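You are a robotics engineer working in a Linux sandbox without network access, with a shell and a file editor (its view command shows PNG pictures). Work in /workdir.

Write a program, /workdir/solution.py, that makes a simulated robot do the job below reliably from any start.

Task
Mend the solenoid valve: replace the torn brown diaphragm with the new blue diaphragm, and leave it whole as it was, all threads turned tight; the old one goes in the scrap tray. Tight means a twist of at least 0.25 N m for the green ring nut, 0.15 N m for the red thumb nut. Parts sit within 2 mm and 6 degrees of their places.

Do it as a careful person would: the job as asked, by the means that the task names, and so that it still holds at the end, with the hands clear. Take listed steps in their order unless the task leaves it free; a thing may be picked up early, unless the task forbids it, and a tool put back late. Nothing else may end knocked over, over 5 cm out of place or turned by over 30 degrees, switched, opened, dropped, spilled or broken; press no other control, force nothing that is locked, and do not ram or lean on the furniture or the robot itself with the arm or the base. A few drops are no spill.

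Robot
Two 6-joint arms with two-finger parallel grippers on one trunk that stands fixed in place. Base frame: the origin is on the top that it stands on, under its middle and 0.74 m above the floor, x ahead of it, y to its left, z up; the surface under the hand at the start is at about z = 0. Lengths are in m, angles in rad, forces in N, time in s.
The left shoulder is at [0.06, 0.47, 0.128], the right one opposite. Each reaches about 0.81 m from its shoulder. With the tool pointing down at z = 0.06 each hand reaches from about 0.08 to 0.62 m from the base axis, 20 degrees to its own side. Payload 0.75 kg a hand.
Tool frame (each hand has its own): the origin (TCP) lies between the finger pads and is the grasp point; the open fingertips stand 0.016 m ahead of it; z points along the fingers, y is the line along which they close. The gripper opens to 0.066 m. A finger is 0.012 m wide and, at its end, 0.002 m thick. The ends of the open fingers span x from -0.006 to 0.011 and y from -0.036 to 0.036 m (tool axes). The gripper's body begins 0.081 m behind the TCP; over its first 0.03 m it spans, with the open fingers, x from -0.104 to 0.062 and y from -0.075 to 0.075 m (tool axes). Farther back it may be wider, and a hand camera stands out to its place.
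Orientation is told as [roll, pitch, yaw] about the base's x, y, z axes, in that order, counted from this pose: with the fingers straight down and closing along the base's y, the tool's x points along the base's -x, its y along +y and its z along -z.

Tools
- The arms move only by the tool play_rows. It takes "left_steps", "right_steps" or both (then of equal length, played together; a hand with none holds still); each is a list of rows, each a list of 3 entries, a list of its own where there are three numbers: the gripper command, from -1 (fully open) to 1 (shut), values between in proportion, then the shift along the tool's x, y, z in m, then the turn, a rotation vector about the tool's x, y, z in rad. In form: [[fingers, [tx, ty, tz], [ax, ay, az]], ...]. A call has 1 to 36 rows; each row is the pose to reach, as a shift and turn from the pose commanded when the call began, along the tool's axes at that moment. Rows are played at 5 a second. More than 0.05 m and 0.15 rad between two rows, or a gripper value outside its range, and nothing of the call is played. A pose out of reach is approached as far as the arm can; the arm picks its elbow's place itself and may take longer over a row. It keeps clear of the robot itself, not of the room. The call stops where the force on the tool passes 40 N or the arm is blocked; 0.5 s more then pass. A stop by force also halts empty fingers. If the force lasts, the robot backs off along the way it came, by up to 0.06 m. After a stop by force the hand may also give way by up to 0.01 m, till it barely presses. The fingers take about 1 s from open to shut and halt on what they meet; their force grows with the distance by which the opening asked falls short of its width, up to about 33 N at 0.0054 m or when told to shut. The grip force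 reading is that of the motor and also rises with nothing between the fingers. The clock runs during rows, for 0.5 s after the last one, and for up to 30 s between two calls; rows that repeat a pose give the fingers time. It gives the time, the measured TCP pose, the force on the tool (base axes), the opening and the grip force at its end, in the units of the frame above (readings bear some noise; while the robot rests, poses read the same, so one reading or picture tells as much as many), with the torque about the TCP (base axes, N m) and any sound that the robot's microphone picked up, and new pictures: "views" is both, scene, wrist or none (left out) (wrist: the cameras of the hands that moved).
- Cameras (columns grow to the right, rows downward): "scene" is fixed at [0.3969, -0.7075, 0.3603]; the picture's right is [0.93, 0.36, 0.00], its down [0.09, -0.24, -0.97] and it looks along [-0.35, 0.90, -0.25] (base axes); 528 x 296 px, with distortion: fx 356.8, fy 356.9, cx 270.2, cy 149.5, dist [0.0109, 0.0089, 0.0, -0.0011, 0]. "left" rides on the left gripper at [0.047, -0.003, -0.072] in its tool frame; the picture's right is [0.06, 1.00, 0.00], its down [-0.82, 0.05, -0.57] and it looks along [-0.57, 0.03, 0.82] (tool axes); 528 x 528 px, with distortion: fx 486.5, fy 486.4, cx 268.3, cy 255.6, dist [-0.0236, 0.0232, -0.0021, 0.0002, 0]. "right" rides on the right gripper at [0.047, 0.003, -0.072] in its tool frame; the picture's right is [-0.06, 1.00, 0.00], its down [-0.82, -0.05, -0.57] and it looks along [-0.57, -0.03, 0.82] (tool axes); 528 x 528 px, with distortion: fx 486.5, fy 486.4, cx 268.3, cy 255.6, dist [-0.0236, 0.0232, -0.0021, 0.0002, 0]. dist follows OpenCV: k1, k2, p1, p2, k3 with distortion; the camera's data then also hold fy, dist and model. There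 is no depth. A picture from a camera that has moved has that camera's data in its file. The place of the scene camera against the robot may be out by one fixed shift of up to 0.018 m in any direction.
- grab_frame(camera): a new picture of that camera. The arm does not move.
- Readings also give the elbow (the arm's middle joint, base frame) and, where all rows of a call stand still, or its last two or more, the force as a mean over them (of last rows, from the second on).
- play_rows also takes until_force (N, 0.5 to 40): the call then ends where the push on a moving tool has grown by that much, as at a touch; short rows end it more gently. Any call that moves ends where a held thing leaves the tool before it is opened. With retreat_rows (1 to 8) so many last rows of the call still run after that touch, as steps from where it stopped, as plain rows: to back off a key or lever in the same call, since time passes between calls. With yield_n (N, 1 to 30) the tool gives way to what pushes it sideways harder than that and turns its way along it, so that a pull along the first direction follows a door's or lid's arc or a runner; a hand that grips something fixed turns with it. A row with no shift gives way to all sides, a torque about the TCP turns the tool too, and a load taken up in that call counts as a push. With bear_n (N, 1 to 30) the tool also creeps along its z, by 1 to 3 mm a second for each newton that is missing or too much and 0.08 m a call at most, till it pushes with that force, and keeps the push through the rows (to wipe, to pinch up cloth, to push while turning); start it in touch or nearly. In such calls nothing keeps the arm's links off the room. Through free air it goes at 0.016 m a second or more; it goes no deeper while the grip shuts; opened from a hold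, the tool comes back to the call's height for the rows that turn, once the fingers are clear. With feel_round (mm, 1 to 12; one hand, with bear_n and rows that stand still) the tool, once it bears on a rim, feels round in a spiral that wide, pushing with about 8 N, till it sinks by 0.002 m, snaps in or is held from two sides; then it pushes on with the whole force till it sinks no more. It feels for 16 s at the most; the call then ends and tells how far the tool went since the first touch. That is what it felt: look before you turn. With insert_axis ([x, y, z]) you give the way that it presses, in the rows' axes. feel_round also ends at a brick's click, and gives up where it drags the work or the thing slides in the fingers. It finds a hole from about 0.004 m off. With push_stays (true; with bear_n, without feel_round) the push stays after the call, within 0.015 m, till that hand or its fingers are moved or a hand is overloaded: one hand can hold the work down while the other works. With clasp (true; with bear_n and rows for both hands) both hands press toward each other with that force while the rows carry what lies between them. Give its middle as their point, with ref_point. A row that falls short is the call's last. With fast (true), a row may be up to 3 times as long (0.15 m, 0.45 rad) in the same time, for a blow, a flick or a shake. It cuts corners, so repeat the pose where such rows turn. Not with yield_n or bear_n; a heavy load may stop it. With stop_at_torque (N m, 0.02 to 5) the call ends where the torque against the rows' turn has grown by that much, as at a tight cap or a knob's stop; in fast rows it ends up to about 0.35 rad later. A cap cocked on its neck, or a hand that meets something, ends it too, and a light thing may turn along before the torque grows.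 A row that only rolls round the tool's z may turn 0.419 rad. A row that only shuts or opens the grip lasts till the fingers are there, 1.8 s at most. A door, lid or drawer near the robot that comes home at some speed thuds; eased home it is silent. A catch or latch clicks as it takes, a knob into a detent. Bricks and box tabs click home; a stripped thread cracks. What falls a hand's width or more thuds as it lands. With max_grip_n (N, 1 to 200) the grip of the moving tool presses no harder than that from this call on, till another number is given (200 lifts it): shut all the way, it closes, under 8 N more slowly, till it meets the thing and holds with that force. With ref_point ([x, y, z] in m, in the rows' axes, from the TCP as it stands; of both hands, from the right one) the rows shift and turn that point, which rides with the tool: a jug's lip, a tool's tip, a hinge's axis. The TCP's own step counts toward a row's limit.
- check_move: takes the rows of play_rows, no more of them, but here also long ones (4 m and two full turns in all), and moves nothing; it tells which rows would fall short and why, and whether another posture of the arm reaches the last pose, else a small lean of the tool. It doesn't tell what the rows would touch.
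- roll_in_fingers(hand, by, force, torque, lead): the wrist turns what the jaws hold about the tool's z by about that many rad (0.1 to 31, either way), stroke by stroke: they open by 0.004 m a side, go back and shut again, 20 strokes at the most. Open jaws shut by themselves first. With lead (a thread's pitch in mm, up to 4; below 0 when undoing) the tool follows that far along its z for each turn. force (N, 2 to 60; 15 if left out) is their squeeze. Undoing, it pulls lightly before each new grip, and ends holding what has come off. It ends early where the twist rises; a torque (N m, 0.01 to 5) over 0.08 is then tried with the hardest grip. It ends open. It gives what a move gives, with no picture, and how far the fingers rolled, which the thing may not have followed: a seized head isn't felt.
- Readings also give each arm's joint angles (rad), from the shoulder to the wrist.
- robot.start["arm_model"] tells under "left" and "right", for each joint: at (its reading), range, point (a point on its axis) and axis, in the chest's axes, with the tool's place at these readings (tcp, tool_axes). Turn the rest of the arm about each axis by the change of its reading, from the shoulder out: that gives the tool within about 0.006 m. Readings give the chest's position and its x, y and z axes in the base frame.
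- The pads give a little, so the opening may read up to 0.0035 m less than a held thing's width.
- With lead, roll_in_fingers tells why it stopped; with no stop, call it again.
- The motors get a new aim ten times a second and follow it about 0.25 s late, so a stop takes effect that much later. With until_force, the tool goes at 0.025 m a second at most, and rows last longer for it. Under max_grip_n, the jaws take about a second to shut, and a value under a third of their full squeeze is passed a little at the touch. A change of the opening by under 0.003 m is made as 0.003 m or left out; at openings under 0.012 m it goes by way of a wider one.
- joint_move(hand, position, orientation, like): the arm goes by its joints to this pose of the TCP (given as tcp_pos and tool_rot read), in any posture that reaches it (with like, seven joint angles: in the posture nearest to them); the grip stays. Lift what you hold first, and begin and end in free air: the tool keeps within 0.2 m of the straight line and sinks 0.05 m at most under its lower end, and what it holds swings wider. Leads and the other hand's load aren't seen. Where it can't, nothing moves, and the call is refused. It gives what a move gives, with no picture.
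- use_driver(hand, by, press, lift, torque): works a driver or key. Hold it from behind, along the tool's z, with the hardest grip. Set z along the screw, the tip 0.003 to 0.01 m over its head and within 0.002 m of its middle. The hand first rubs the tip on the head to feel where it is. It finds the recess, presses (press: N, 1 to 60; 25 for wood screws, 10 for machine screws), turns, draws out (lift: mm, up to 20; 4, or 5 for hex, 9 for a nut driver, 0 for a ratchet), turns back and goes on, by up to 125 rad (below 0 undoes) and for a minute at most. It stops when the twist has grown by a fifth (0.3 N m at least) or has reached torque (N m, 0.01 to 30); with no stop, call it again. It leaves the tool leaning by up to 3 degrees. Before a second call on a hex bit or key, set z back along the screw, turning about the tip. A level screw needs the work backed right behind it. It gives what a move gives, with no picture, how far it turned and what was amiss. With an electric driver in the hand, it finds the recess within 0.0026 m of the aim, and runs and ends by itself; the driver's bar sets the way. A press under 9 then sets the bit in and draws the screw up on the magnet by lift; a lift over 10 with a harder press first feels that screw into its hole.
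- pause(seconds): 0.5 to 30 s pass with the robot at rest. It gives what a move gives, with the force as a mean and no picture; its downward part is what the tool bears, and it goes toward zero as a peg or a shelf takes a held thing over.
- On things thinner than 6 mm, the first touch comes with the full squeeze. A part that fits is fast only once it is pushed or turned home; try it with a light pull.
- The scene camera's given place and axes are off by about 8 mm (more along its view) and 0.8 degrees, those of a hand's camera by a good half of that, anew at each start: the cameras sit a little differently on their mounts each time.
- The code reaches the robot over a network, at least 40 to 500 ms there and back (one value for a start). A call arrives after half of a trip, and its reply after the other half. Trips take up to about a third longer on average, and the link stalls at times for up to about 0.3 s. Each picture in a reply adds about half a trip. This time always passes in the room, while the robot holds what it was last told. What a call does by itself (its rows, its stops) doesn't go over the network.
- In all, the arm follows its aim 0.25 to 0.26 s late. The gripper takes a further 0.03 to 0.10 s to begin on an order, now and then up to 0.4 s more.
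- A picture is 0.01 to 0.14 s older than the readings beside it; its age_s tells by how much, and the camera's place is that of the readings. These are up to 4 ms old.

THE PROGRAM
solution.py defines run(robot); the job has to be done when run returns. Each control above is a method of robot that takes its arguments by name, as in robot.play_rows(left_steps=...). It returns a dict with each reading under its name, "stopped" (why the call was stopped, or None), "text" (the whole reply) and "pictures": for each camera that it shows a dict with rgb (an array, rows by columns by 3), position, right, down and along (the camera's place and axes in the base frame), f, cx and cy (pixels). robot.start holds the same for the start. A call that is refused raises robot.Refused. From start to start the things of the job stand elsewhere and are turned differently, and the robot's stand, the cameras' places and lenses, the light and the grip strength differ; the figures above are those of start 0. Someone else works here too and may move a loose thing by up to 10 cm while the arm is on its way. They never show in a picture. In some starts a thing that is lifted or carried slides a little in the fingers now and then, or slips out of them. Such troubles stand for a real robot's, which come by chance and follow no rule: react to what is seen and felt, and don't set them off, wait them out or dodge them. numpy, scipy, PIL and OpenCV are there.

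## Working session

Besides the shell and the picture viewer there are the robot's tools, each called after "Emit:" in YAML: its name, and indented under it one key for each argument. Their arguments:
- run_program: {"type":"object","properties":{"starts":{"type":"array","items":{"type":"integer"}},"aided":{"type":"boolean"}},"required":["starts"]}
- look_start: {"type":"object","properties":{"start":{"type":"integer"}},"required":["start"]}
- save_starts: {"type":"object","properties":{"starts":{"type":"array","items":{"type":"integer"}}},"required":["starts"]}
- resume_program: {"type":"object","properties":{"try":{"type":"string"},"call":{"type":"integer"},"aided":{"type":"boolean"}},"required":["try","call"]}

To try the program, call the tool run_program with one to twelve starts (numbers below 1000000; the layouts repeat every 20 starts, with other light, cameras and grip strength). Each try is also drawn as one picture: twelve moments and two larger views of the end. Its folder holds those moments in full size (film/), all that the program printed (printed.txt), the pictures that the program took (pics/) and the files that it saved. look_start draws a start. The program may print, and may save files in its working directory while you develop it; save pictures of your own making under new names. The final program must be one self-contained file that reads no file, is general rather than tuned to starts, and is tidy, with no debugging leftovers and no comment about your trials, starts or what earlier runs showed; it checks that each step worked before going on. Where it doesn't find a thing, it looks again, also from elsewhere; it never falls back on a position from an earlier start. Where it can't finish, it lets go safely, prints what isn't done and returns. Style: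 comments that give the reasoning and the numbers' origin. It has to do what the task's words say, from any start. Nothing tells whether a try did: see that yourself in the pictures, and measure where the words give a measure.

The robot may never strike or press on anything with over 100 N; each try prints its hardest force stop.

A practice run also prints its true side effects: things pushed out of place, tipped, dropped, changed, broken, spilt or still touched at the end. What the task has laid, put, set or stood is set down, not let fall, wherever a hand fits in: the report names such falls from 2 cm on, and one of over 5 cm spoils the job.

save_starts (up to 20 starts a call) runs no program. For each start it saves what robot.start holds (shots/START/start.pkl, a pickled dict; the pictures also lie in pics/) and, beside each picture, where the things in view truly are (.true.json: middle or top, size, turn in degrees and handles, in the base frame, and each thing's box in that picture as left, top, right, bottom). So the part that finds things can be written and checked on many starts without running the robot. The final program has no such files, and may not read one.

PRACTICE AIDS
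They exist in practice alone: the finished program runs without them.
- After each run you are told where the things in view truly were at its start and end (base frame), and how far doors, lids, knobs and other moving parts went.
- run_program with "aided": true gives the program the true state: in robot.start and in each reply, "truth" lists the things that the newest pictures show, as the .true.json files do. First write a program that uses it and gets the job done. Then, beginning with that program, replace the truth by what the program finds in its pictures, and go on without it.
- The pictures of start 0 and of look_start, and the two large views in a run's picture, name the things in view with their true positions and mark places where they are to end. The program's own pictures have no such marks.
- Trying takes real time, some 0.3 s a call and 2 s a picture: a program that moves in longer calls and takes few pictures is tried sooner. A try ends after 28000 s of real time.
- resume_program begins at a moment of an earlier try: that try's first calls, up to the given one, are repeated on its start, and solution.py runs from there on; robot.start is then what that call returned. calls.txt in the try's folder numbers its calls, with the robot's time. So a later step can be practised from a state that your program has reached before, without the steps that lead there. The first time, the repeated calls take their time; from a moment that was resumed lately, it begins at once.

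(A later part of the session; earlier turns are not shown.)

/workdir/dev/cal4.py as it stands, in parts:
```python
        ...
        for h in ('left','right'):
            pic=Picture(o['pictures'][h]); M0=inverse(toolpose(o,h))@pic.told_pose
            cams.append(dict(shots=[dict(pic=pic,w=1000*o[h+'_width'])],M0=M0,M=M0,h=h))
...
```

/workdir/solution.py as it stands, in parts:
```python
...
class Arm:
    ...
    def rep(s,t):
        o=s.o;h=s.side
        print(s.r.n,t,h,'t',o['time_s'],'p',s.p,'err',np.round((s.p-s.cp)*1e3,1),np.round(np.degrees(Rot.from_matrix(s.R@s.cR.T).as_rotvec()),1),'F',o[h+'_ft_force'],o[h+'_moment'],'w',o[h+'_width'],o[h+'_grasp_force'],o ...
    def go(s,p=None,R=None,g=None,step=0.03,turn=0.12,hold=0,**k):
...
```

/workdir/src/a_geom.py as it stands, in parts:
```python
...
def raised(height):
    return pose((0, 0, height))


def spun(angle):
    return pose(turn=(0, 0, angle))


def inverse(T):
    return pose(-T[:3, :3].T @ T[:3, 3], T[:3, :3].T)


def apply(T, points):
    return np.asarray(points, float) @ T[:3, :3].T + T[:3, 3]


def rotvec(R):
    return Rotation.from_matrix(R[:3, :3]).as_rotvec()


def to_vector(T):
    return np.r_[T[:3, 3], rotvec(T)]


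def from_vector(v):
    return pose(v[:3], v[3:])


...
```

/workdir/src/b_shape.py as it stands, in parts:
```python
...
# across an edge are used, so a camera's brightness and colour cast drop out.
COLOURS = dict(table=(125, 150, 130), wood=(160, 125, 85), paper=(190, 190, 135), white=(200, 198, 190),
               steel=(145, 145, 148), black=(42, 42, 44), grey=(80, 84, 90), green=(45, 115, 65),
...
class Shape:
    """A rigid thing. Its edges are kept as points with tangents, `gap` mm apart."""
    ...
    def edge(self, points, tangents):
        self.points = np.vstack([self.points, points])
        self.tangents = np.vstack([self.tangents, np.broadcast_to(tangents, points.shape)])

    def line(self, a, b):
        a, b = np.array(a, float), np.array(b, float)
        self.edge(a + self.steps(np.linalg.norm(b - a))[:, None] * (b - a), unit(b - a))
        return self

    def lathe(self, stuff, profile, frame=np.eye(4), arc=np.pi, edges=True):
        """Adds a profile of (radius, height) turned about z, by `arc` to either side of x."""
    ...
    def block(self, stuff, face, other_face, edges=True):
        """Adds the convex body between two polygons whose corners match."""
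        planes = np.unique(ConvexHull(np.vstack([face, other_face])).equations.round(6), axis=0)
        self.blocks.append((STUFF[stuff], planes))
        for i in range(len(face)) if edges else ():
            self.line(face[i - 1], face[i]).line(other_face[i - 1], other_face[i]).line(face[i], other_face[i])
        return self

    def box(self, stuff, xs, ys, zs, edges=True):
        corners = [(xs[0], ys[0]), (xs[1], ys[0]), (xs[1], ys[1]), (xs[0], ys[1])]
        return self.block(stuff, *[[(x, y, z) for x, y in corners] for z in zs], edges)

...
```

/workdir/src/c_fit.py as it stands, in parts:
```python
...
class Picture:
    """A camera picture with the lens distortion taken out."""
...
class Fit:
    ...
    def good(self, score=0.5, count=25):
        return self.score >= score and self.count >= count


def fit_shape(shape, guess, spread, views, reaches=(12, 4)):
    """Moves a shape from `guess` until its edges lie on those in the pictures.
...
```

```bash
cd /workdir; sed -i 's/wood=(160, 125, 85), /wood=(160, 125, 85), rim=(105, 78, 48), /' src/b_shape.py
cat > src/d_models.py <<'E'
# ----------------------------------------------------------------------------
# The things of the job. Their sizes are measured by triangulation in hand
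# camera pictures. The valve's frame stands on the table under the valve's
# axis, with x along the pipe to the side of the coil's plug.
# ----------------------------------------------------------------------------

def make_bench():
    """The board with the pipe and the valve's body: all that never moves."""
    shape = Shape(2.0)
    # The board's foot blends into its own shadow, so only its upper edges are used.
    shape.box("rim", (-139.6, 139.6), (-49.6, 49.6), (0, 11.9), edges=False)
    shape.box("wood", (-139.6, 139.6), (-49.6, 49.6), (11.9, 12))
    shape.box("paper", (-50, 50), (-47.9, -31.9), (12.1, 12.2))
    for side in (-1, 1):
        pipe = pose((0, 0, 32.1), (0, side * np.pi / 2, 0))
        union = [[(side * x, 16.9 * np.cos(a), 32.1 + 16.9 * np.sin(a)) for a in np.arange(6) * np.pi / 3]
                 for x in (44, 55.9)]
        clamp = (side * 82.1, side * 97.8)
        shape.lathe("black", [(12.9, 20), (12.9, 44)], pipe)
        shape.block("black", *union)
        shape.lathe("white", [(10.7, 55.9), (10.7, 112), (13.45, 112), (13.45, 133.7), (0, 133.7)], pipe)
        shape.box("steel", clamp, (-31.7, 31.7), (12, 13.6))
        shape.box("steel", clamp, (-12.5, 12.5), (12, 32), edges=False)
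        shape.lathe("steel", [(0, 82.1), (12, 82.1), (12, 97.8), (0, 97.8)], pipe, edges=False)
    shape.lathe("black", [(20, 12), (24.3, 17)], edges=False)
    return shape.lathe("black", [(24.3, 17), (24.3, 57)])


def make_fingers(width):
    """Both fingers in the tool's frame: wedges that meet only at their tips."""
    shape = Shape(0.7)
    for side in (-1, 1):
        tip, root, knuckle = ([(x, side * (width / 2 + y), z) for x, y, z in corners] for corners in (
            [(-1.85, -0.15, 14.65), (8, 0, 15), (8, 1.55, 15), (-1.85, 1.55, 14.65)],
            [(-29.55, 7.6, -61), (18.15, 5.2, -37), (18.15, 24.8, -37), (-29.55, 30, -61)],
            [(-30, 8, -75), (26, 7, -48), (26, 30, -48), (-30, 30, -75)]))
        shape.block("finger", tip, root, edges=False).block("finger", root, knuckle, edges=False)
        shape.line(tip[0], root[0]).line(tip[2], root[2]).line(tip[0], tip[1]).line(tip[1], tip[2])
    return shape


class Part:
    """A loose part. Its frame stands on its axis, at its foot."""

    def __init__(self, name, shape, seat):
        self.name, self.shape, self.seat = name, shape, seat
        self.on_valve = True
        self.place = raised(seat)


def make_parts():
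    nut = Shape(0.7).lathe("red", [(4, 0), (12.27, 0), (12.27, 9), (11.7, 12.2), (0, 13)])
    coil = Shape().lathe("black", [(5, 0), (16.43, 0), (16.43, 26.5), (5, 26.5)])
    coil.box("black", (12, 28.6), (-8.7, 8.7), (4.7, 22.5))
    coil.lathe("yellow", [(16.6, 4.7), (16.6, 20.9)], spun(np.pi), arc=1.75)
    ring = Shape().lathe("green", [(26, 0), (29.6, 0), (29.6, 16), (28.1, 17.5), (20.1, 17.5), (20.1, 14)])
    bonnet = Shape().lathe("grey", [(20, 5), (20, 31.5), (16.7, 36), (0, 36)])
    return dict(nut=Part("red thumb nut", nut, 123.5), coil=Part("solenoid coil", coil, 97),
                ring=Part("green ring nut", ring, 56), bonnet=Part("grey valve bonnet", bonnet, 61))


E
cat > src/e_arm.py <<'E'
# ----------------------------------------------------------------------------
# The arms
# ----------------------------------------------------------------------------

# Link sizes, from robot.start["arm_model"].
UPPER_ARM = np.array([59.55, 0.0, 300.0])
FOREARM = 300.0
HAND = 199.7
DOWN = np.diag([-1.0, 1.0, -1.0, 1.0])  # the tool's axes at roll = pitch = yaw = 0
FULL_OPENING = 66.0


def pitched(angle):
    return pose(turn=(0, angle, 0))


class Arm:
    """One arm as its motors know it: readings, commands and the friction between the two."""

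    def __init__(self, robot, side):
        self.robot, self.side = robot, side
        model = robot.start["arm_model"][side]
        self.sense = np.sign(model["axis"][0][2])
        self.shoulder = 1000 * (np.array(model["point"][1]) + [0, 0, robot.start["chest position"][2]])
        self.limits = np.delete(model["range"], 2, axis=0)
        self.grip = -1.0
        self.lag_learnt = np.zeros((2, 6))
        self.read(robot.start)
        self.command = self.forward(self.joints)

    def frames(self, q):
        """The frames of shoulder, elbow, wrist (before and after its pitch) and tool."""
        shoulder = pose(self.shoulder) @ spun(self.sense * q[0]) @ pitched(q[1])
        elbow = shoulder @ pose(UPPER_ARM, (0, q[2], 0))
        wrist = elbow @ pose((0, 0, FOREARM), (0, 0, self.sense * q[3]))
        return shoulder, elbow, wrist, wrist @ pitched(q[4]) @ pose((0, 0, HAND), (0, 0, self.sense * q[5]))

    def forward(self, q):
        return self.frames(q)[-1]

    def backward(self, T):
        """The elbow-up joint angles for a tool pose."""
        wrist = T[:3, 3] - HAND * T[:3, 2] - self.shoulder
        upper, crook = np.linalg.norm(UPPER_ARM), np.arctan2(UPPER_ARM[0], UPPER_ARM[2])
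        bend = np.arccos(np.clip((wrist @ wrist - upper ** 2 - FOREARM ** 2) / (2 * upper * FOREARM), -1, 1))
        waist = np.arctan2(wrist[1], wrist[0])
        slope = (np.arctan2(np.hypot(*wrist[:2]), wrist[2])
                 - np.arctan2(FOREARM * np.sin(bend), upper + FOREARM * np.cos(bend)))
        rest = inverse(spun(waist) @ pitched(slope + bend)) @ T
        roll, pitch = np.arctan2(rest[1, 2], rest[0, 2]), np.arccos(np.clip(rest[2, 2], -1, 1))
        twist = np.arctan2(rest[2, 1], -rest[2, 0])
        return np.array([self.sense * waist, slope - crook, bend + crook, self.sense * roll, pitch,
                         self.sense * twist])

    def levers(self, q):
        """The lever (in m) on which the hand's weight acts at each joint."""
        shoulder, elbow, wrist, tool = self.frames(q)
        weight = apply(tool, (0, 0, -HAND / 2))
        joints = ((shoulder, 1, 1), (elbow, 1, 1), (wrist, 2, self.sense), (wrist, 1, 1))
        return np.r_[0, [sign * F[:3, axis] @ np.cross(UP, weight - F[:3, 3]) for F, axis, sign in joints], 0] / 1000

    def lags(self, q):
        """Reading minus command for each joint, while it turns up (first row) or down (second row)."""
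        usual = np.array([[-4, 4, -8, -3, -3, -5], [4, 95 * self.levers(q)[1], 13, 3, 9, 6]]) / 1000
        return usual + self.lag_learnt

    def read(self, reply):
        self.reply = reply
        turn = Rotation.from_euler("xyz", reply[self.side + "_tool_rot"]).as_matrix()
        self.reading = pose(1000 * np.array(reply[self.side + "_tcp_pos"]), turn) @ DOWN
        self.joints = self.backward(self.reading)
        self.width = 1000 * reply[self.side + "_width"]
        return reply

    def jump(self, q):
        """Goes by the joints, in free air. Afterwards the commanded pose is known exactly."""
        T = self.forward(q)
        self.read(self.robot.joint_move(
            hand=self.side, position=(T[:3, 3] / 1000).tolist(), like=np.insert(q, 2, 0.0).tolist(),
            orientation=Rotation.from_matrix((T @ DOWN)[:3, :3]).as_euler("xyz").tolist()))
        self.command = T

    def play(self, commands, **options):
        steps = [to_vector(inverse(self.command) @ T) for T in commands]
        rows = [[self.grip, (step[:3] / 1000).tolist(), step[3:].tolist()] for step in steps]
        self.read(self.robot.play_rows(**{self.side + "_steps": rows}, **options))
        self.command = commands[-1]
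        return self.reply

    def follow(self, path, **options):
        """Takes the readings along a path of joint angles.

        A joint sticks until its command leads it by its lag. So the first row takes up that slack in the
        way that each joint is to turn, and a joint that turns round later gets the other lag.
        """
        path = np.vstack([self.joints, path])
        turns = np.diff(path, axis=0)
        lag = self.joints - self.backward(self.command)
        commands = []
        for q, turn in zip(path, np.vstack([turns[:1], turns])):
            up, down = self.lags(q)
            lag = np.clip(lag - (down - up) * turn / 0.0012, up, down)
            commands.append(self.forward(q - lag))
        for first in range(0, len(commands), 36):
            last = first + 36 >= len(commands)
            if self.play(commands[first:first + 36], **(options if last else {}))["stopped"]:
                break
        return self.reply

    def learn_lags(self, before, turn):
        """After a free move: a joint that was turning to its end shows the lag for that way."""
        lag, expected = self.joints - self.backward(self.command), self.lags(self.joints)
        for j in range(6):
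            way = int(turn[j] < 0)
            miss = (lag[j] - expected[way, j]) * (1 if way else -1)
            moved = (self.joints[j] - before[j]) * np.sign(turn[j]) > 0.0015
            if abs(turn[j]) > 0.0008 and (moved or miss > 0):
                self.lag_learnt[way, j] += (0.5 if moved else 0.8) * np.clip(lag[j] - expected[way, j], -0.008, 0.008)
        self.lag_learnt = np.clip(self.lag_learnt, -0.02, 0.02)


E
cat > src/f_world.py <<'E'
# ----------------------------------------------------------------------------
# Where the hands truly are
# ----------------------------------------------------------------------------

class Hand:
    """An arm with its camera, as it truly stands. `errors` is its share of the calibration's state."""

    # Joint offsets (up to 3 degrees), joint sag per m of lever, and what these two leave unexplained
    # at the tool: about 1 mm and 0.2 degrees, which changes slowly with the posture.
    SPREAD = np.r_[[0.03] * 6, 0.02, 0.06, 0.03, 0.06, [0.9] * 3, [0.004] * 3]
    USUAL = np.r_[[0] * 6, 0, 0.03, 0, -0.08, [0] * 6]

    def __init__(self, robot, side, errors):
        self.robot, self.side, self.errors = robot, side, errors
        self.arm = Arm(robot, side)
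        self.mount = inverse(self.arm.reading) @ Picture(robot.start["pictures"][side]).told_pose
        self.last_look = self.arm.reading

    def bend(self, q, errors):
        return errors[:6] + np.r_[0, errors[6:10], 0] * self.arm.levers(q)

    def pose(self, errors=None):
        errors = self.errors if errors is None else errors
        return self.arm.forward(self.arm.joints + self.bend(self.arm.joints, errors)) @ from_vector(errors[10:])

    def camera(self):
        return self.pose() @ self.mount

    def joints_for(self, T):
        q = self.arm.backward(T @ inverse(from_vector(self.errors[10:])))
        return q - self.bend(q - self.bend(q, self.errors), self.errors)

    def picture(self):
        return Picture(self.robot.grab_frame(camera=self.side)["pictures"][self.side])

    def move(self, *goals, speed=120.0, **options):
        """Goes straight from goal to goal at `speed` mm/s, easing in and out."""
        stops = [self.pose(), *goals]
        legs = [(b[:3, 3] - a[:3, 3], rotvec(inverse(a) @ b)) for a, b in zip(stops, stops[1:])]
        # Rows last 0.2 s and may turn by 0.15 rad; easing and the lags take a third of that.
        ends = np.cumsum([0] + [max(np.linalg.norm(shift) / (0.2 * speed), np.linalg.norm(turn) / 0.1, 1e-3)
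                                for shift, turn in legs])
        rows = int(np.ceil(ends[-1])) + (2 if ends[-1] > 1 else 0)
        pace = np.minimum(np.minimum(np.arange(rows) + 1.5, rows - np.arange(rows) - 0.4) / 2.5, 1)
        path = []
        for at in np.cumsum(pace) / pace.sum() * ends[-1]:
            i = min(np.searchsorted(ends, at) - 1, len(legs) - 1)
            part = (at - ends[i]) / (ends[i + 1] - ends[i])
            path.append(self.joints_for(pose(part * legs[i][0]) @ stops[i] @ pose(turn=part * legs[i][1])))
        before = self.arm.joints
        reply = self.arm.follow(path, **options)
        self.arm.learn_lags(before, path[-1] - ([before] + path)[max(rows - 2, 0)])
        return reply

    def miss(self, goal):
        return self.pose()[:3, 3] - goal[:3, 3]

    def settle(self, goal, across=0.35, height=0.8):
        for _ in range(6):
            miss = self.miss(goal)
            print('   miss', miss.round(1), (1e3*(self.arm.joints-self.joints_for(goal))).round(1))
            if np.hypot(*miss[:2]) < across and abs(miss[2]) < height:
                return True
            self.move(goal, speed=25)
        return False

    def open_to(self, width, **options):
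        self.arm.grip = float(np.clip(1 - 2 * width / FULL_OPENING, -1, 1))
        return self.arm.play([self.arm.command] * 2, **options)


class World:
    """Where things are. A Kalman filter joins all views of the valve into its place and the arms' errors."""

    def __init__(self, robot):
        self.state = np.r_[0.0, 0.0, 0.0, Hand.USUAL, Hand.USUAL]
        self.covariance = np.diag(np.r_[20.0, 20.0, 0.08, Hand.SPREAD, Hand.SPREAD] ** 2)
        self.slots = {"left": slice(3, 19), "right": slice(19, 35)}
        self.hands = {side: Hand(robot, side, self.state[slot]) for side, slot in self.slots.items()}
        self.bench = make_bench()
        self.parts = make_parts()

    def valve(self, state=None):
        x, y, yaw = (self.state if state is None else state)[:3]
        return pose((x, y, 0), (0, 0, yaw))

    def calibrate(self, hand, picture, shape, others):
        """Fits the valve in a hand's picture, and corrects the state by it."""
        slot = self.slots[hand.side]
        local = np.arange(slot.stop - 6, slot.stop)
        moved = to_vector(inverse(hand.last_look) @ hand.arm.reading)
        kept = np.exp(-np.linalg.norm(moved[:3]) / 400 - np.linalg.norm(moved[3:]) / 1.5 - 0.01)
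        hand.last_look = hand.arm.reading
        self.state[local] *= kept
        self.covariance[local] *= kept
        self.covariance[:, local] *= kept
        self.covariance[local, local] += (1 - kept ** 2) * Hand.SPREAD[10:] ** 2

        def seen(state):
            return inverse(hand.pose(state[slot]) @ hand.mount) @ self.valve(state)

        back = inverse(seen(self.state))
        H = np.zeros((6, len(self.state)))
        for i in np.r_[0:3, slot]:
            H[:, i] = to_vector(back @ seen(self.state + 1e-5 * np.eye(len(self.state))[i])) / 1e-5
        spread = H @ self.covariance @ H.T
        doubt = np.sqrt(np.trace(spread[:3, :3]))
        reaches = (100, 40, 14, 4) if doubt > 15 else (30, 12, 4) if doubt > 4 else (10, 4)
        fit = fit_shape(shape, self.valve(), spread, [(picture, hand.camera(), others)], reaches)
        step = to_vector(inverse(self.valve()) @ fit.pose)
        print(' cal', hand.side, '%.1f %.2f' % (doubt, fit.score), fit.count, step[:3].round(1), (step[3:] / DEG).round(2))
        if fit.good(0.55, 40):
            gain = self.covariance @ H.T @ np.linalg.inv(spread)
            self.state += gain @ step
            self.covariance -= gain @ (spread - np.linalg.inv(np.linalg.inv(spread) + fit.information)) @ gain.T
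        return fit


E
cat >> src/b_shape.py <<'E'
def joined(pieces):
    """One shape from several (shape, pose)."""
    whole = Shape()
    for shape, T in pieces:
        whole.lathes += [(stuff, cones, T @ frame, arc, edges) for stuff, cones, frame, arc, edges in shape.lathes]
        whole.blocks += [(stuff, planes @ inverse(T)) for stuff, planes in shape.blocks]
        whole.edge(apply(T, shape.points), shape.tangents @ T[:3, :3].T)
    return whole


E
cat > dev/log.py <<'E'
import pickle,os,time
np.set_printoptions(precision=3,suppress=True,linewidth=200)
class Log:
    def __init__(s,robot):
        s.r=robot; s.start=robot.start; s.Refused=robot.Refused; s.f=open('log.pkl','wb'); s.n=0; s.last=robot.start
        pickle.dump(('start',{},robot.start),s.f)
    def __getattr__(s,name):
        if name.startswith('__'): raise AttributeError(name)
        def f(**k):
            o=getattr(s.r,name)(**k)
            s.n+=1; s.last=o
            pickle.dump((name,k,o),s.f); s.f.flush()
            if o.get('stopped'): print('STOPPED',s.n,o['stopped'])
            extra=[l for l in o['text'].split('\n') if not l.startswith(('time_s','left_','right_','chest','taken','pictures'))]
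            if extra: print('TEXT',s.n,extra)
            return o
        return f
def truth(robot,*names):
    for t in robot.last.get('truth',[]):
        if any(n in t['name'] for n in names): print('  TRUE',t['name'],t.get('centre'),t.get('size'),t['yaw'],t.get('tilt'),t.get('foot_top_z'))
def save(robot,W,name):
    class P(pickle.Pickler):
        def persistent_id(s,o): return 'robot' if o is robot else None
    d=dict(state=W.state,cov=W.covariance,hands={k:dict(mount=h.mount,last=h.last_look,cmd=h.arm.command,grip=h.arm.grip,lag=h.arm.lag_learnt) for k,h in W.hands.items()},start=robot.start,last=max((h.arm.reply for h in W.hands.values()),key=lambda o:o['time_s']),parts={k:(p.on_valve,p.place) for k,p in W.parts.items()})
    pickle.dump(d,open(name+'.pkl','wb')); print('SAVED',name,'after call',robot.n,'t',d['last']['time_s'])
def load(robot,f):
    d=pickle.load(open(f,'rb')); robot.start=d['start']; W=World(robot); W.state[:]=d['state']; W.covariance=d['cov']
    for k,h in W.hands.items():
        e=d['hands'][k]; h.mount=e['mount']; h.last_look=e['last']; h.arm.command=e['cmd']; h.arm.grip=e['grip']; h.arm.lag_learnt=e['lag']; h.arm.read(d['last'])
    for k,p in W.parts.items():
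        if k in d['parts']: p.on_valve,p.place=d['parts'][k]
    return W
def viewpose(h,target,dist,az,el):
    T=spun(az)@pitched(el-55*DEG)@DOWN; C=T@h.mount
    return pose(np.array(target)-dist*C[:3,2]-C[:3,3])@T
NOTES=[]
def look(W,h,tag='',cal=True):
    pic=h.picture()
    S=joined([(W.bench,np.eye(4))]+[(p.shape,p.place) for p in W.parts.values() if p.on_valve])
    if cal: W.calibrate(h,pic,S,[(make_fingers(g.arm.width),g.pose()) for g in W.hands.values()])
    NOTES.append(dict(n=h.robot.n,tag=tag,h=h.side,cam=h.camera(),valve=W.valve(),hands={k:(g.pose(),g.arm.width) for k,g in W.hands.items()})); pickle.dump(NOTES,open('notes.pkl','wb'))
    return pic
def rep(h,tag=''):
    o=h.arm.reply; s=h.side; print(h.robot.n,tag,'t',o['time_s'],'p',h.pose()[:3,3].round(1),'F',o[s+'_ft_force'],o[s+'_moment'],'w',o[s+'_width'],o[s+'_grasp_force'],'lag',(1e3*(h.arm.joints-h.arm.backward(h.arm.command))).round())
E
cat > dev/e4.py <<'E'
def run(robot):
    robot=Log(robot)
    T={t['name']:t for t in robot.start['truth']}
    W=World(robot); t=T['green ring nut']; W.state[:3]=t['centre'][0]*1e3,t['centre'][1]*1e3,t['yaw']*DEG
    W.covariance[:3,:3]*=1e-6
    for h in W.hands.values():
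        f=fit_shape(make_fingers(h.arm.width),np.eye(4),[4,3,5,.004,.004,.004],[(Picture(robot.start['pictures'][h.side]),h.mount,[])],(70,30,12,4)); h.mount=inverse(f.pose)@h.mount; print(f.score,to_vector(f.pose))
    L,R=W.hands['left'],W.hands['right']; v=W.valve()[:3,3]
    for h,s in ((R,-1),(L,1)):
        h.arm.jump(h.joints_for(viewpose(h,v+[0,0,50],330,-s*1.5,50*DEG))); look(W,h)
        for d,az,el in ((260,1.0,60),(260,1.9,45),(220,1.57,30)):
            h.move(viewpose(h,v+[0,0,80],d,-s*az,el*DEG)); look(W,h)
    G=lambda z,yaw=-np.pi/2:pose(v+[0,0,z])@spun(yaw)@DOWN
    L.move(pose((0,100,0))@G(200),G(200)); L.settle(G(200)); look(W,L)
    rng=np.random.default_rng(0)
    for i in range(8):
        g=pose(rng.normal(size=3)*[10,10,5])@G(200); print('goal'); L.move(g); L.settle(g)
        g=raised(-30)@g; print('down'); L.move(g,speed=30); L.settle(g)
        if i%3==0: look(W,L)
    L.move(G(165)); L.settle(G(165)); look(W,L); look(W,R)
    print(W.state[3:].reshape(2,-1)); print(L.arm.lag_learnt*1e3)
    save(robot,W,'s0')
E
cat src/*.py dev/log.py dev/e4.py > solution.py
```

```text
(no output)
```

Emit:
run_program:
  starts: [1]
  aided: true

```text
start 1: the program crashed; ended at 69 s after 35 calls; force stops 2, the hardest at 42 N; side effects: none; picture: runs/007_start1/film.png
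truly, at the start (base frame, m): new blue diaphragm middle [0.289, 0.274, 0.013], turned 39.0 degrees; grey valve bonnet middle [0.25, 0.0, 0.097], turned -90.0 degrees; solenoid coil middle [0.25, -0.009, 0.11], turned -90.0 degrees; green ring nut middle [0.25, 0.0, 0.065], turned -90.0 degrees; red thumb nut middle [0.25, 0.0, 0.13], turned -90.0 degrees; scrap tray top [0.139, -0.252, 0.004], turned -56.0 degrees; leaflet middle [0.513, -0.024, 0.133], turned -110.0 degrees; scrap tray middle [0.139, -0.252, 0.018], turned -56.0 degrees
truly, at the end (base frame, m): new blue diaphragm middle [0.289, 0.274, 0.013], turned 39.0 degrees; grey valve bonnet middle [0.25, 0.0, 0.097], turned -90.0 degrees; solenoid coil middle [0.25, -0.009, 0.11], turned -90.0 degrees; green ring nut middle [0.25, 0.0, 0.065], turned -90.0 degrees; red thumb nut middle [0.25, 0.0, 0.13], turned -90.0 degrees; scrap tray top [0.139, -0.252, 0.004], turned -56.0 degrees; scrap tray middle [0.139, -0.252, 0.018], turned -56.0 degrees; leaflet middle [0.513, -0.024, 0.133], turned -110.0 degrees
'stops so far: 1, the hardest at 42 N']
   miss [-1.3 34.9  6.9] [ -22.7 -138.2  208.    -5.4  -49.6  -30.2]
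TEXT 31 ["left joints allow a turn about the tool's z of: [2.443, -3.491]", 'stops so far: 1, the hardest at 42 N']
down
TEXT 32 ["left joints allow a turn about the tool's z of: [2.443, -3.491]", 'stops so far: 1, the hardest at 42 N']
   miss [ 4.9 34.6 18.8] [ -35.3 -145.1  175.8   -3.2  -50.   -44. ]
STOPPED 33 stopped in row 11 (left hand): the force on the tool passed its limit at 40 N (the readings are from after the stop) (hand on the other arm); the commanded pose is now the measured one
TEXT 33 ["left joints allow a turn about the tool's z of: [2.443, -3.491]", 'stops so far: 2, the hardest at 42 N', 'stopped in row 11 (left hand): the force on the tool passed its limit at 40 N (the readings are from after the stop) (hand on the other arm); the commanded pose is now the measured one']
   miss [ 6.1 42.4 14.4] [ -40.9 -142.5  186.4  -11.3  -26.1  -51.3]
TEXT 34 ["left joints allow a turn about the tool's z of: [2.443, -3.491]", 'stops so far: 2, the hardest at 42 N']
   miss [ 4.7 46.6 18.9] [ -43.4 -162.2  202.4   -7.7  -25.1  -52.7]
Traceback (most recent call last):
  File "solution.py", line 694, in run
    g=raised(-30)@g; print('down'); L.move(g,speed=30); L.settle(g)
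                                                        ~~~~~~~~^^^
  File "solution.py", line 578, in settle
    self.move(goal, speed=25)
    ~~~~~~~~~^^^^^^^^^^^^^^^^
  File "solution.py", line 565, in move
    reply = self.arm.follow(path, **options)
  File "solution.py", line 499, in follow
    if self.play(commands[first:first + 36], **(options if last else {}))["stopped"]:
       ~~~~~~~~~^^^^^^^^^^^^^^^^^^^^^^^^^^^^^^^^^^^^^^^^^^^^^^^^^^^^^^^^^
  File "solution.py", line 479, in play
    self.read(self.robot.play_rows(**{self.side + "_steps": rows}, **options))
              ~~~~~~~~~~~~~~~~~~~~^^^^^^^^^^^^^^^^^^^^^^^^^^^^^^^^^^^^^^^^^^^
  File "solution.py", line 642, in f
    o=getattr(s.r,name)(**k)
Refused: row 1 steps farther than a row can; nothing moved
```

```bash
cd /workdir; d=$(ls -d runs/* | tail -1); head -70 $d/printed.txt; tail -3 $d/calls.txt
```

```text
0.930327868852459 [ 3.74   4.854  7.56   0.001 -0.003  0.002]
1.0 [-1.065 -2.21  -4.719 -0.002  0.     0.002]
 cal right 36.7 0.93 768 [-11.8  -5.4   5.7] [-0.67  2.   -0.92]
TEXT 3 ["right joints allow a turn about the tool's z of: [2.793, -3.316]"]
 cal right 2.4 0.92 836 [-0.2 -0.1 -0.9] [-0.04  0.05  0.01]
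TEXT 5 ["right joints allow a turn about the tool's z of: [4.014, -2.094]"]
 cal right 2.4 0.70 646 [0.5 0.9 0.1] [ 0.22  0.13 -0.13]
TEXT 7 ["right joints allow a turn about the tool's z of: [3.665, -2.269]"]
 cal right 1.8 0.88 673 [0.2 0.7 1. ] [ 0.18  0.02 -0.07]
 cal left 36.4 0.93 775 [-1.7  1.  -6.3] [ 3.21  1.35 -4.38]
TEXT 11 ["left joints allow a turn about the tool's z of: [3.142, -2.793]"]
 cal left 2.4 0.95 874 [ 0.2  0.6 -0.6] [-0.02  0.14 -0.14]
TEXT 13 ["left joints allow a turn about the tool's z of: [1.92, -4.014]"]
 cal left 2.4 0.77 741 [-0.6  0.6  0.3] [ 0.2  -0.09  0.07]
TEXT 15 ["left joints allow a turn about the tool's z of: [2.094, -3.84]"]
 cal left 1.7 0.91 714 [-0.4  2.   0.1] [0.4  0.02 0.28]
STOPPED 17 stopped in row 12 (left hand): the force on the tool passed its limit at 42 N (the readings are from after the stop) (hand on the other arm); the commanded pose is now the measured one
TEXT 17 ["left joints allow a turn about the tool's z of: [2.443, -3.491]", 'stops so far: 1, the hardest at 42 N', 'stopped in row 12 (left hand): the force on the tool passed its limit at 42 N (the readings are from after the stop) (hand on the other arm); the commanded pose is now the measured one']
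   miss [10.6 34.   7.1] [ -42.3 -118.9  173.8  -10.9  -46.7  -61. ]
TEXT 18 ["left joints allow a turn about the tool's z of: [2.443, -3.491]", 'stops so far: 1, the hardest at 42 N']
   miss [ 6.6 37.3  9.9] [ -41.  -140.5  198.7   -2.4  -52.7  -48.2]
TEXT 19 ["left joints allow a turn about the tool's z of: [2.443, -3.491]", 'stops so far: 1, the hardest at 42 N']
   miss [ 2.4 35.3  8.5] [ -31.1 -135.7  196.1   -2.9  -49.3  -45.5]
TEXT 20 ["left joints allow a turn about the tool's z of: [2.443, -3.491]", 'stops so far: 1, the hardest at 42 N']
   miss [ 1.4 34.8  8.3] [ -28.2 -133.1  192.5   -4.3  -45.5  -43. ]
TEXT 21 ["left joints allow a turn about the tool's z of: [2.443, -3.491]", 'stops so far: 1, the hardest at 42 N']
   miss [ 1.2 35.6  7.6] [ -27.  -132.6  194.    -7.9  -42.5  -42.4]
TEXT 22 ["left joints allow a turn about the tool's z of: [2.443, -3.491]", 'stops so far: 1, the hardest at 42 N']
   miss [-1.1 35.6  7.7] [ -23.3 -133.3  195.    -6.   -39.   -33.7]
TEXT 23 ["left joints allow a turn about the tool's z of: [2.618, -3.491]", 'stops so far: 1, the hardest at 42 N']
 cal left 2.0 0.88 795 [ 0.4 -0.6  0.2] [-0.32  0.   -0.21]
goal
TEXT 25 ["left joints allow a turn about the tool's z of: [2.443, -3.491]", 'stops so far: 1, the hardest at 42 N']
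   miss [-1.8 35.1  7.4] [ -21.2 -140.4  209.9   -7.2  -50.1  -28.9]
TEXT 26 ["left joints allow a turn about the tool's z of: [2.443, -3.491]", 'stops so far: 1, the hardest at 42 N']
   miss [-2.5 35.3  5.9] [ -22.4 -142.7  218.4   -1.7  -55.9  -29. ]
TEXT 27 ["left joints allow a turn about the tool's z of: [2.443, -3.491]", 'stops so far: 1, the hardest at 42 N']
   miss [-1.4 34.4  7.2] [ -23.6 -136.6  204.2   -1.8  -48.   -32.7]
TEXT 28 ["left joints allow a turn about the tool's z of: [2.443, -3.491]", 'stops so far: 1, the hardest at 42 N']
   miss [-2.8 34.9  7.3] [ -20.6 -137.7  205.7   -3.6  -44.6  -28.1]
TEXT 29 ["left joints allow a turn about the tool's z of: [2.443, -3.491]", 'stops so far: 1, the hardest at 42 N']
   miss [-2.1 34.9  6.8] [ -22.7 -136.   204.6   -1.8  -44.4  -29.9]
TEXT 30 ["left joints allow a turn about the tool's z of: [2.443, -3.491]", 'stops so far: 1, the hardest at 42 N']
   miss [-1.3 34.9  6.9] [ -22.7 -138.2  208.    -5.4  -49.6  -30.2]
TEXT 31 ["left joints allow a turn about the tool's z of: [2.443, -3.491]", 'stops so far: 1, the hardest at 42 N']
down
TEXT 32 ["left joints allow a turn about the tool's z of: [2.443, -3.491]", 'stops so far: 1, the hardest at 42 N']
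   miss [ 4.9 34.6 18.8] [ -35.3 -145.1  175.8   -3.2  -50.   -44. ]
STOPPED 33 stopped in row 11 (left hand): the force on the tool passed its limit at 40 N (the readings are from after the stop) (hand on the other arm); the commanded pose is now the measured one
TEXT 33 ["left joints allow a turn about the tool's z of: [2.443, -3.491]", 'stops so far: 2, the hardest at 42 N', 'stopped in row 11 (left hand): the force on the tool passed its limit at 40 N (the readings are from after the stop) (hand on the other arm); the commanded pose is now the measured one']
   miss [ 6.1 42.4 14.4] [ -40.9 -142.5  186.4  -11.3  -26.1  -51.3]
TEXT 34 ["left joints allow a turn about the tool's z of: [2.443, -3.491]", 'stops so far: 2, the hardest at 42 N']
   miss [ 4.7 46.6 18.9] [ -43.4 -162.2  202.4   -7.7  -25.1  -52.7]
Traceback (most recent call last):
  File "solution.py", line 694, in run
    g=raised(-30)@g; print('down'); L.move(g,speed=30); L.settle(g)
                                                        ~~~~~~~~^^^
  File "solution.py", line 578, in settle
    self.move(goal, speed=25)
    ~~~~~~~~~^^^^^^^^^^^^^^^^
  File "solution.py", line 565, in move
    reply = self.arm.follow(path, **options)
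  File "solution.py", line 499, in follow
    if self.play(commands[first:first + 36], **(options if last else {}))["stopped"]:
       ~~~~~~~~~^^^^^^^^^^^^^^^^^^^^^^^^^^^^^^^^^^^^^^^^^^^^^^^^^^^^^^^^^
  File "solution.py", line 479, in play
32 63.0 s play_rows
33 65.8 s play_rows
34 68.9 s play_rows
```

```bash
cd /workdir; python - <<'E'
import re
s=open('src/e_arm.py').read()
s=s.replace("        self.command = commands[-1]\n","        self.command = self.reading if self.reply[\"stopped\"] else commands[-1]\n")
open('src/e_arm.py','w').write(s)
s=open('dev/log.py').read()
s=s.replace("'taken','pictures')","'taken','pictures','left joints','right joints','stops so','stopped')")
open('dev/log.py','w').write(s)
s=open('dev/e4.py').read()
s=s.replace("(220,1.57,30)","(300,1.45,20)").replace("range(8)","range(6)")
open('dev/e4.py','w').write(s)
E
cat src/*.py dev/log.py dev/e4.py > solution.py
```

```text
(no output)
```

Emit:
run_program:
  starts: [1]
  aided: true

```text
start 1: the program ran to its end; ended at 112 s after 97 calls; force stops 0; side effects: none; picture: runs/008_start1/film.png
truly, at the start (base frame, m): new blue diaphragm middle [0.289, 0.274, 0.013], turned 39.0 degrees; grey valve bonnet middle [0.25, 0.0, 0.097], turned -90.0 degrees; solenoid coil middle [0.25, -0.009, 0.11], turned -90.0 degrees; green ring nut middle [0.25, 0.0, 0.065], turned -90.0 degrees; red thumb nut middle [0.25, 0.0, 0.13], turned -90.0 degrees; scrap tray top [0.139, -0.252, 0.004], turned -56.0 degrees; leaflet middle [0.513, -0.024, 0.133], turned -110.0 degrees; scrap tray middle [0.139, -0.252, 0.018], turned -56.0 degrees
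truly, at the end (base frame, m): new blue diaphragm middle [0.289, 0.274, 0.013], turned 39.0 degrees; grey valve bonnet middle [0.25, 0.0, 0.097], turned -90.0 degrees; solenoid coil middle [0.25, -0.009, 0.11], turned -90.0 degrees; green ring nut middle [0.25, 0.0, 0.065], turned -90.0 degrees; red thumb nut middle [0.25, 0.0, 0.13], turned -90.0 degrees; scrap tray top [0.139, -0.252, 0.004], turned -56.0 degrees; scrap tray middle [0.139, -0.252, 0.018], turned -56.0 degrees; leaflet middle [0.513, -0.024, 0.133], turned -110.0 degrees
 4.3]
   miss [-0.3 -0.5  2.8] [ 0.9 -1.4 -7.2 -0.2  2.9 -1.3]
   miss [-0.5  1.8 -7.9] [ -1.4  -2.   30.2   2.7 -14.2  -0. ]
down
   miss [-0.5  1.2 -0. ] [-0.7 -0.4  0.8  2.2  5.7  3.4]
   miss [ 0.2  0.6 -1.6] [-1.2 -1.9  8.4  1.1 -5.6 -1.5]
   miss [-0.6  0.1 -1.4] [ 1.7  0.2  4.3 -1.6 -2.4  0.9]
   miss [-0.6 -0.2  1.2] [ 1.8 -0.7 -2.9 -1.4  2.5  0.7]
   miss [ 0.3 -0.1 -0.8] [-0.6  3.4 -3.3  0.3  2.6 -1.5]
 cal left 0.6 0.94 636 [-0.1  0.3  0.4] [0.03 0.01 0.02]
goal
   miss [-0.8 -0.6  2.3] [  2.3   1.9 -11.   -0.8   7.8   6.1]
   miss [-1.3  0.8  0.6] [ 1.7 -4.   4.6  0.4  0.6  4.1]
   miss [-0.7  0.4  0.6] [ 1.3 -3.6  4.2 -0.8 -1.8  5.7]
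   miss [ 0.2 -0.2 -1.3] [ 0.8  0.3  3.9 -2.3 -4.5 -1.9]
   miss [ 1.2 -0.  -3.3] [-2.4  3.3  5.4  0.6 -5.5  0.4]
   miss [0.4 0.2 3.4] [-0.8 -3.7 -5.1 -0.1  3.  -2.6]
down
   miss [-1.   0.9  2.8] [ 1.7 -0.  -9.3 -1.  14.7 -2.9]
   miss [-0.2  1.   2. ] [-0.1 -0.9 -5.1 -0.3  9.6 -1.5]
   miss [ 0.7  1.3 -3.3] [-1.7  0.5 10.2 -1.1 -5.1  1.8]
   miss [0.3 0.3 1. ] [-0.7 -0.1 -3.1 -0.1  3.7 -0.7]
   miss [-0.1  0.5 -0.6] [-0.7 -0.2  2.2  1.4  0.1 -0.4]
   miss [-0.5 -1.7  1.3] [ 1.5  1.1 -6.1  1.6 -1.1  2.8]
goal
   miss [ 0.9  1.1 -1.8] [-1.8  1.1  4.3 -1.4  0.8 -2.5]
   miss [-1.2 -1.1  0. ] [ 3.5  2.2 -4.  -1.5  0.6  2.8]
   miss [-0.3 -0.2  0.8] [ 0.9 -2.2  0.9 -0.6 -1.8  0.5]
   miss [ 0.1 -0.2 -1.2] [-1.1  1.8  0.9  2.9 -1.2 -0.9]
   miss [ 0.4 -0.1  2.2] [ -0.5   2.5 -11.6  -0.5   8.2  -1.4]
   miss [-1.1 -0.6  0.8] [ 2.3 -1.2 -0.5  0.3 -0.9  2. ]
down
   miss [ 1.2 -0.6 -0.9] [-1.2  2.6 -1.4 -1.5 -3.2 -4.3]
   miss [ 0.2 -0.9  0.5] [ 0.9  0.6 -2.7 -1.6 -2.1 -2.3]
   miss [0.3 0.7 0. ] [-0.4 -2.2  3.6 -1.5 -1.   0.4]
   miss [ 0.2  0.4 -1.7] [-1.7  5.7 -4.   3.   6.  -1. ]
   miss [ 0.1  0.3 -1.7] [-0.8  5.2 -3.   1.1  4.9 -0.1]
   miss [0.7 0.8 0.5] [-0.   0.2 -1.9 -4.5  4.3  2.2]
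   miss [-0.5 -0.4  0.9] [ 1.  -5.1  5.6  0.5 -7.  -0.8]
   miss [1.4 0.4 0.4] [-3.7  0.4 -2.1  2.1  1.5 -1.8]
   miss [-0.2 -0.1  0.3] [-0.   1.7 -4.1  1.1  4.2  3.7]
 cal left 0.6 0.89 685 [ 0.   0.2 -0.2] [0.05 0.02 0.02]
 cal right 0.4 0.88 589 [-0.2 -0.   0.2] [-0.01 -0.05  0.02]
[[-0.029  0.002 -0.005  0.055  0.021  0.047 -0.012  0.016 -0.005 -0.056  0.525 -0.94   0.558  0.002 -0.003 -0.001]
 [-0.001  0.024 -0.02  -0.027  0.031 -0.016 -0.022  0.032 -0.004 -0.072  0.173 -0.495  1.3   -0.006 -0.004 -0.001]]
[[ 2.855  4.561  6.181 -2.188  4.32   5.985]
 [ 0.613 -2.868 -4.435 -2.236 -2.923 -0.747]]
SAVED s0 after call 97 t 112.0
```

```bash
cd /workdir; d=$(ls -d runs/* | tail -1); sed -n 10,45p $d/printed.txt; tail -3 $d/calls.txt
```

```text
 cal left 2.5 0.94 619 [-1.4  2.3 -0. ] [0.5  0.13 0.32]
   miss [ 0.5 -0.1 -1.6] [  0.2   9.8 -11.5  -2.6  10.6   1.9]
   miss [-0.8 -1.1  0.7] [  1.4   5.6 -11.9   2.1   7.1  -1.8]
   miss [-1.2 -1.  -0.5] [ 2.4 -0.5  2.4  1.5 -4.5  0.7]
   miss [ 0.1 -0.4 -0.5] [ 0.8 -1.5  4.4 -1.6 -5.9 -2.3]
   miss [ 0.2 -0.9 -0.4] [  1.5   7.8 -12.1  -3.3   7.2  -0.7]
   miss [-0.  -0.6 -1. ] [ 0.7  2.1 -0.3 -0.7 -1.8  3.6]
 cal left 2.3 0.92 657 [0.2 0.8 0. ] [-0.17  0.06 -0.12]
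goal
   miss [-0.2  0.1  0.4] [ 0.8 -0.7 -0.3 -1.2  0.6 -5.2]
down
   miss [-0.1  1.3 -1.7] [-2.  -4.4 13.1  3.  -6.5 -4.8]
   miss [-0.3 -0.1 -1.6] [-0.1 -1.   7.   1.9 -6.3 -1. ]
   miss [-0.4  0.   0.9] [ 0.3  1.  -4.8  1.   5.3 -1.2]
   miss [ 0.5 -0.1 -0.2] [ 0.2 -1.   2.5 -2.7 -3.7  2.9]
   miss [-0.   0.9 -0.2] [-2.4 -1.   2.5  4.7  1.8  0.5]
   miss [ 1.  -1.5  1.3] [  0.8   5.3 -13.6  -4.    4.   -3.1]
 cal left 0.8 0.91 682 [-0.1  0.1  0.1] [-0.02  0.02 -0.  ]
goal
   miss [-0.5  1.5  1.8] [-0.7 -4.3  1.3  1.5  5.2 -2.9]
   miss [0.2 0.6 2.1] [ 0.3 -6.3  3.8 -2.9 -2.7 -3.4]
   miss [ 0.3 -0.5 -0.5] [ 1.   3.7 -4.6 -3.3  1.5  3.9]
   miss [-0.3  0.1  0.3] [-2.2  1.8 -4.1  7.   4.7 -3.3]
down
   miss [0.1 0.  0.6] [-0.3 -0.4 -1.2  0.4  0.9  1.8]
goal
   miss [ 1.8 -0.1  0.9] [ -2.4   5.5 -12.3  -2.    7.3  -6.4]
   miss [ 0.4 -0.  -0. ] [-0.8 -5.3  9.   0.3 -9.8 -1.5]
   miss [-0.1 -0.9 -1.5] [ 0.6  2.9  0.1  0.7 -3.2 -1.3]
   miss [-0.5 -0.6  0.3] [ 1.2  2.5 -5.3  0.6  3.1  6.9]
   miss [-0.8  0.2  0.9] [ 1.3 -5.6  6.6  0.1 -4.3  7.3]
   miss [-0.3 -0.1  0.4] [ 0.6 -3.7  4.9  0.3 -5.1 -2.4]
down
   miss [1.2 0.6 1.8] [-3.6 -1.9 -2.9  2.   2.8  2.1]
   miss [-0.  -0.4 -2.3] [ 0.2  4.5  0.1  0.3 -0.7  1. ]
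   miss [-0.8  1.2  2.2] [ 1.1 -7.6  5.2 -1.4  0.5 -5.3]
95 112.0 s play_rows
96 112.1 s grab_frame
97 112.3 s grab_frame
```

```bash
cd /workdir; cat > dev/e5.py <<'E'
def run(robot):
    robot=Log(robot); W=load(robot,'/workdir/runs/008_start1/s0.pkl')
    L=W.hands['left']; A=L.arm
    L.move(raised(25)@L.pose())
    out=[]
    for j,n,st in ((0,22,0.001),(1,40,0.002),(2,36,0.0015),(3,22,0.001),(4,30,0.001)):
        for sg in (1,-1,1):
            for i in range(n if sg<0 else n*3//4):
                qc=A.backward(A.command); qc[j]+=sg*st*(-1 if j==1 else 1); A.play([A.forward(qc)])
                out.append(np.r_[j,qc,A.joints,np.delete(A.reply['left_joint angles'],2),A.reply['left_ft_force'],A.reply['left_moment']])
    np.save('id.npy',out)
E
cat src/*.py dev/log.py dev/e5.py > solution.py
cat > dev/plot.py <<'E'
import numpy as np,cv2
def plot(series,w=520,h=330,title=''):
    im=np.full((h,w,3),255,np.uint8)
    X=np.concatenate([s[0] for s in series]); Y=np.concatenate([s[1] for s in series])
    x0,x1,y0,y1=X.min(),X.max()+1e-9,Y.min(),Y.max()+1e-9
    f=lambda x,y:(int(40+(x-x0)/(x1-x0)*(w-50)),int(h-20-(y-y0)/(y1-y0)*(h-40)))
    def ticks(a,b):
        s=10**np.floor(np.log10((b-a)/3)); s*=[1,2,5][int(np.searchsorted([10,20],(b-a)/s))]; return np.arange(np.ceil(a/s)*s,b,s)
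    for t in ticks(x0,x1): cv2.line(im,f(t,y0),f(t,y1),(225,)*3); cv2.putText(im,'%g'%round(t,6),(f(t,y0)[0]-8,h-5),0,0.35,0)
    for t in ticks(y0,y1): cv2.line(im,f(x0,t),f(x1,t),(225,)*3); cv2.putText(im,'%g'%round(t,6),(2,f(x0,t)[1]+4),0,0.35,0)
    for s,c in zip(series,[(200,0,0),(0,0,220),(0,150,0),(150,0,150),(0,140,200),(90,90,90)]*9):
        P=[f(x,y) for x,y in zip(s[0],s[1])]
        for a,b in zip(P,P[1:]): cv2.line(im,a,b,c,1,cv2.LINE_AA)
        for a in P: cv2.circle(im,a,2,c,-1)
    cv2.putText(im,title,(45,13),0,0.45,0); return im
def grid(ims,cols=3):
    while len(ims)%cols: ims.append(np.zeros_like(ims[0]))
    cv2.imwrite('/workdir/tmp/a.png',np.vstack([np.hstack(ims[i:i+cols]) for i in range(0,len(ims),cols)]))
E
```

```text
(no output)
```

Emit:
resume_program:
  try: "runs/008_start1"
  call: 97
  aided: true

```text
start 1: the program ran to its end; ended at 398 s after 373 calls; force stops 0; side effects: none; picture: runs/009_start1/film.png
truly, at the start (base frame, m): new blue diaphragm middle [0.289, 0.274, 0.013], turned 39.0 degrees; grey valve bonnet middle [0.25, 0.0, 0.097], turned -90.0 degrees; solenoid coil middle [0.25, -0.009, 0.11], turned -90.0 degrees; green ring nut middle [0.25, 0.0, 0.065], turned -90.0 degrees; red thumb nut middle [0.25, 0.0, 0.13], turned -90.0 degrees; scrap tray top [0.139, -0.252, 0.004], turned -56.0 degrees; leaflet middle [0.513, -0.024, 0.133], turned -110.0 degrees; scrap tray middle [0.139, -0.252, 0.018], turned -56.0 degrees
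truly, at the end (base frame, m): new blue diaphragm middle [0.289, 0.274, 0.013], turned 39.0 degrees; grey valve bonnet middle [0.25, 0.0, 0.097], turned -90.0 degrees; solenoid coil middle [0.25, -0.009, 0.11], turned -90.0 degrees; green ring nut middle [0.25, 0.0, 0.065], turned -90.0 degrees; red thumb nut middle [0.25, 0.0, 0.13], turned -90.0 degrees; scrap tray top [0.139, -0.252, 0.004], turned -56.0 degrees; scrap tray middle [0.139, -0.252, 0.018], turned -56.0 degrees; leaflet middle [0.513, -0.024, 0.133], turned -110.0 degrees
```

```bash
cd /workdir; d=$(ls -d runs/* | tail -1); echo $d; cd dev; python - <<E
from plot import *
D=np.load('../$d/id.npy'); ims=[]
for j in range(5):
    d=D[D[:,0]==j]; c=d[0,1+j]
    ims.append(plot([((d[:,1+j]-c)*1e3,(d[:,7+j]-c)*1e3),((d[:,1+j]-c)*1e3,(d[:,13+j]-c)*1e3)],title='joint %d reading vs command'%j))
grid(ims)
E
```

```text
runs/009_start1
```

View /workdir/tmp/a.png

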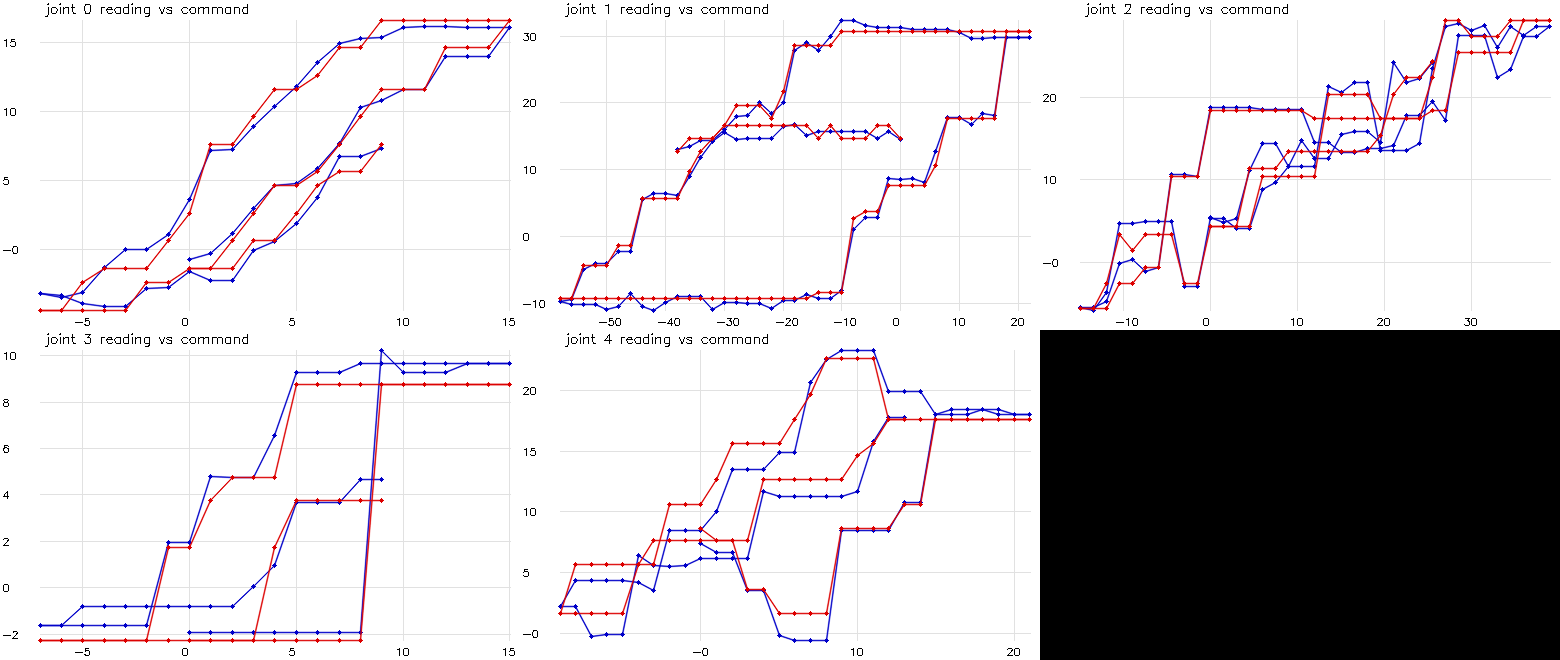

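```bash
cd /workdir; sed -i "/print('   miss'/d" src/f_world.py; cat > dev/e5.py <<'E'
def run(robot):
    robot=Log(robot); W=load(robot,'/workdir/runs/008_start1/s0.pkl')
    L=W.hands['left']; R=W.hands['right']; A=L.arm
    C=A.command.copy()
    for st in (1.5,4,10):
        o=[]
        for d in (20,20,20,20,12,16,24,28):
            A.play([raised(z)@C for z in (10,20,30)])
            n=int(round((d+10)/st)); A.play([raised(30-(d+10)*i/n)@C for i in range(1,n+1)])
            o.append(A.reading[:3,3]-A.command[:3,3])
        print(st); print(np.array(o).T.round(1))
    v=W.valve()[:3,3]
    G=lambda z,yaw=-np.pi/2:pose(v+[0,0,z])@spun(yaw)@DOWN
    L.move(G(160)); L.move(G(142),speed=30); L.settle(G(142),0.6,1); rep(L); look(W,L); look(W,R)
    L.open_to(0,max_grip_n=15); rep(L); look(W,L); look(W,R)
    for i in range(6):
        A.read(robot.roll_in_fingers(hand='left',by=-3.0,lead=-1.5,force=20)); rep(L); look(W,R); truth(robot,'thumb','coil')
        if A.width<26: break
E
cat src/*.py dev/log.py dev/e5.py > solution.py
```

```text
(no output)
```

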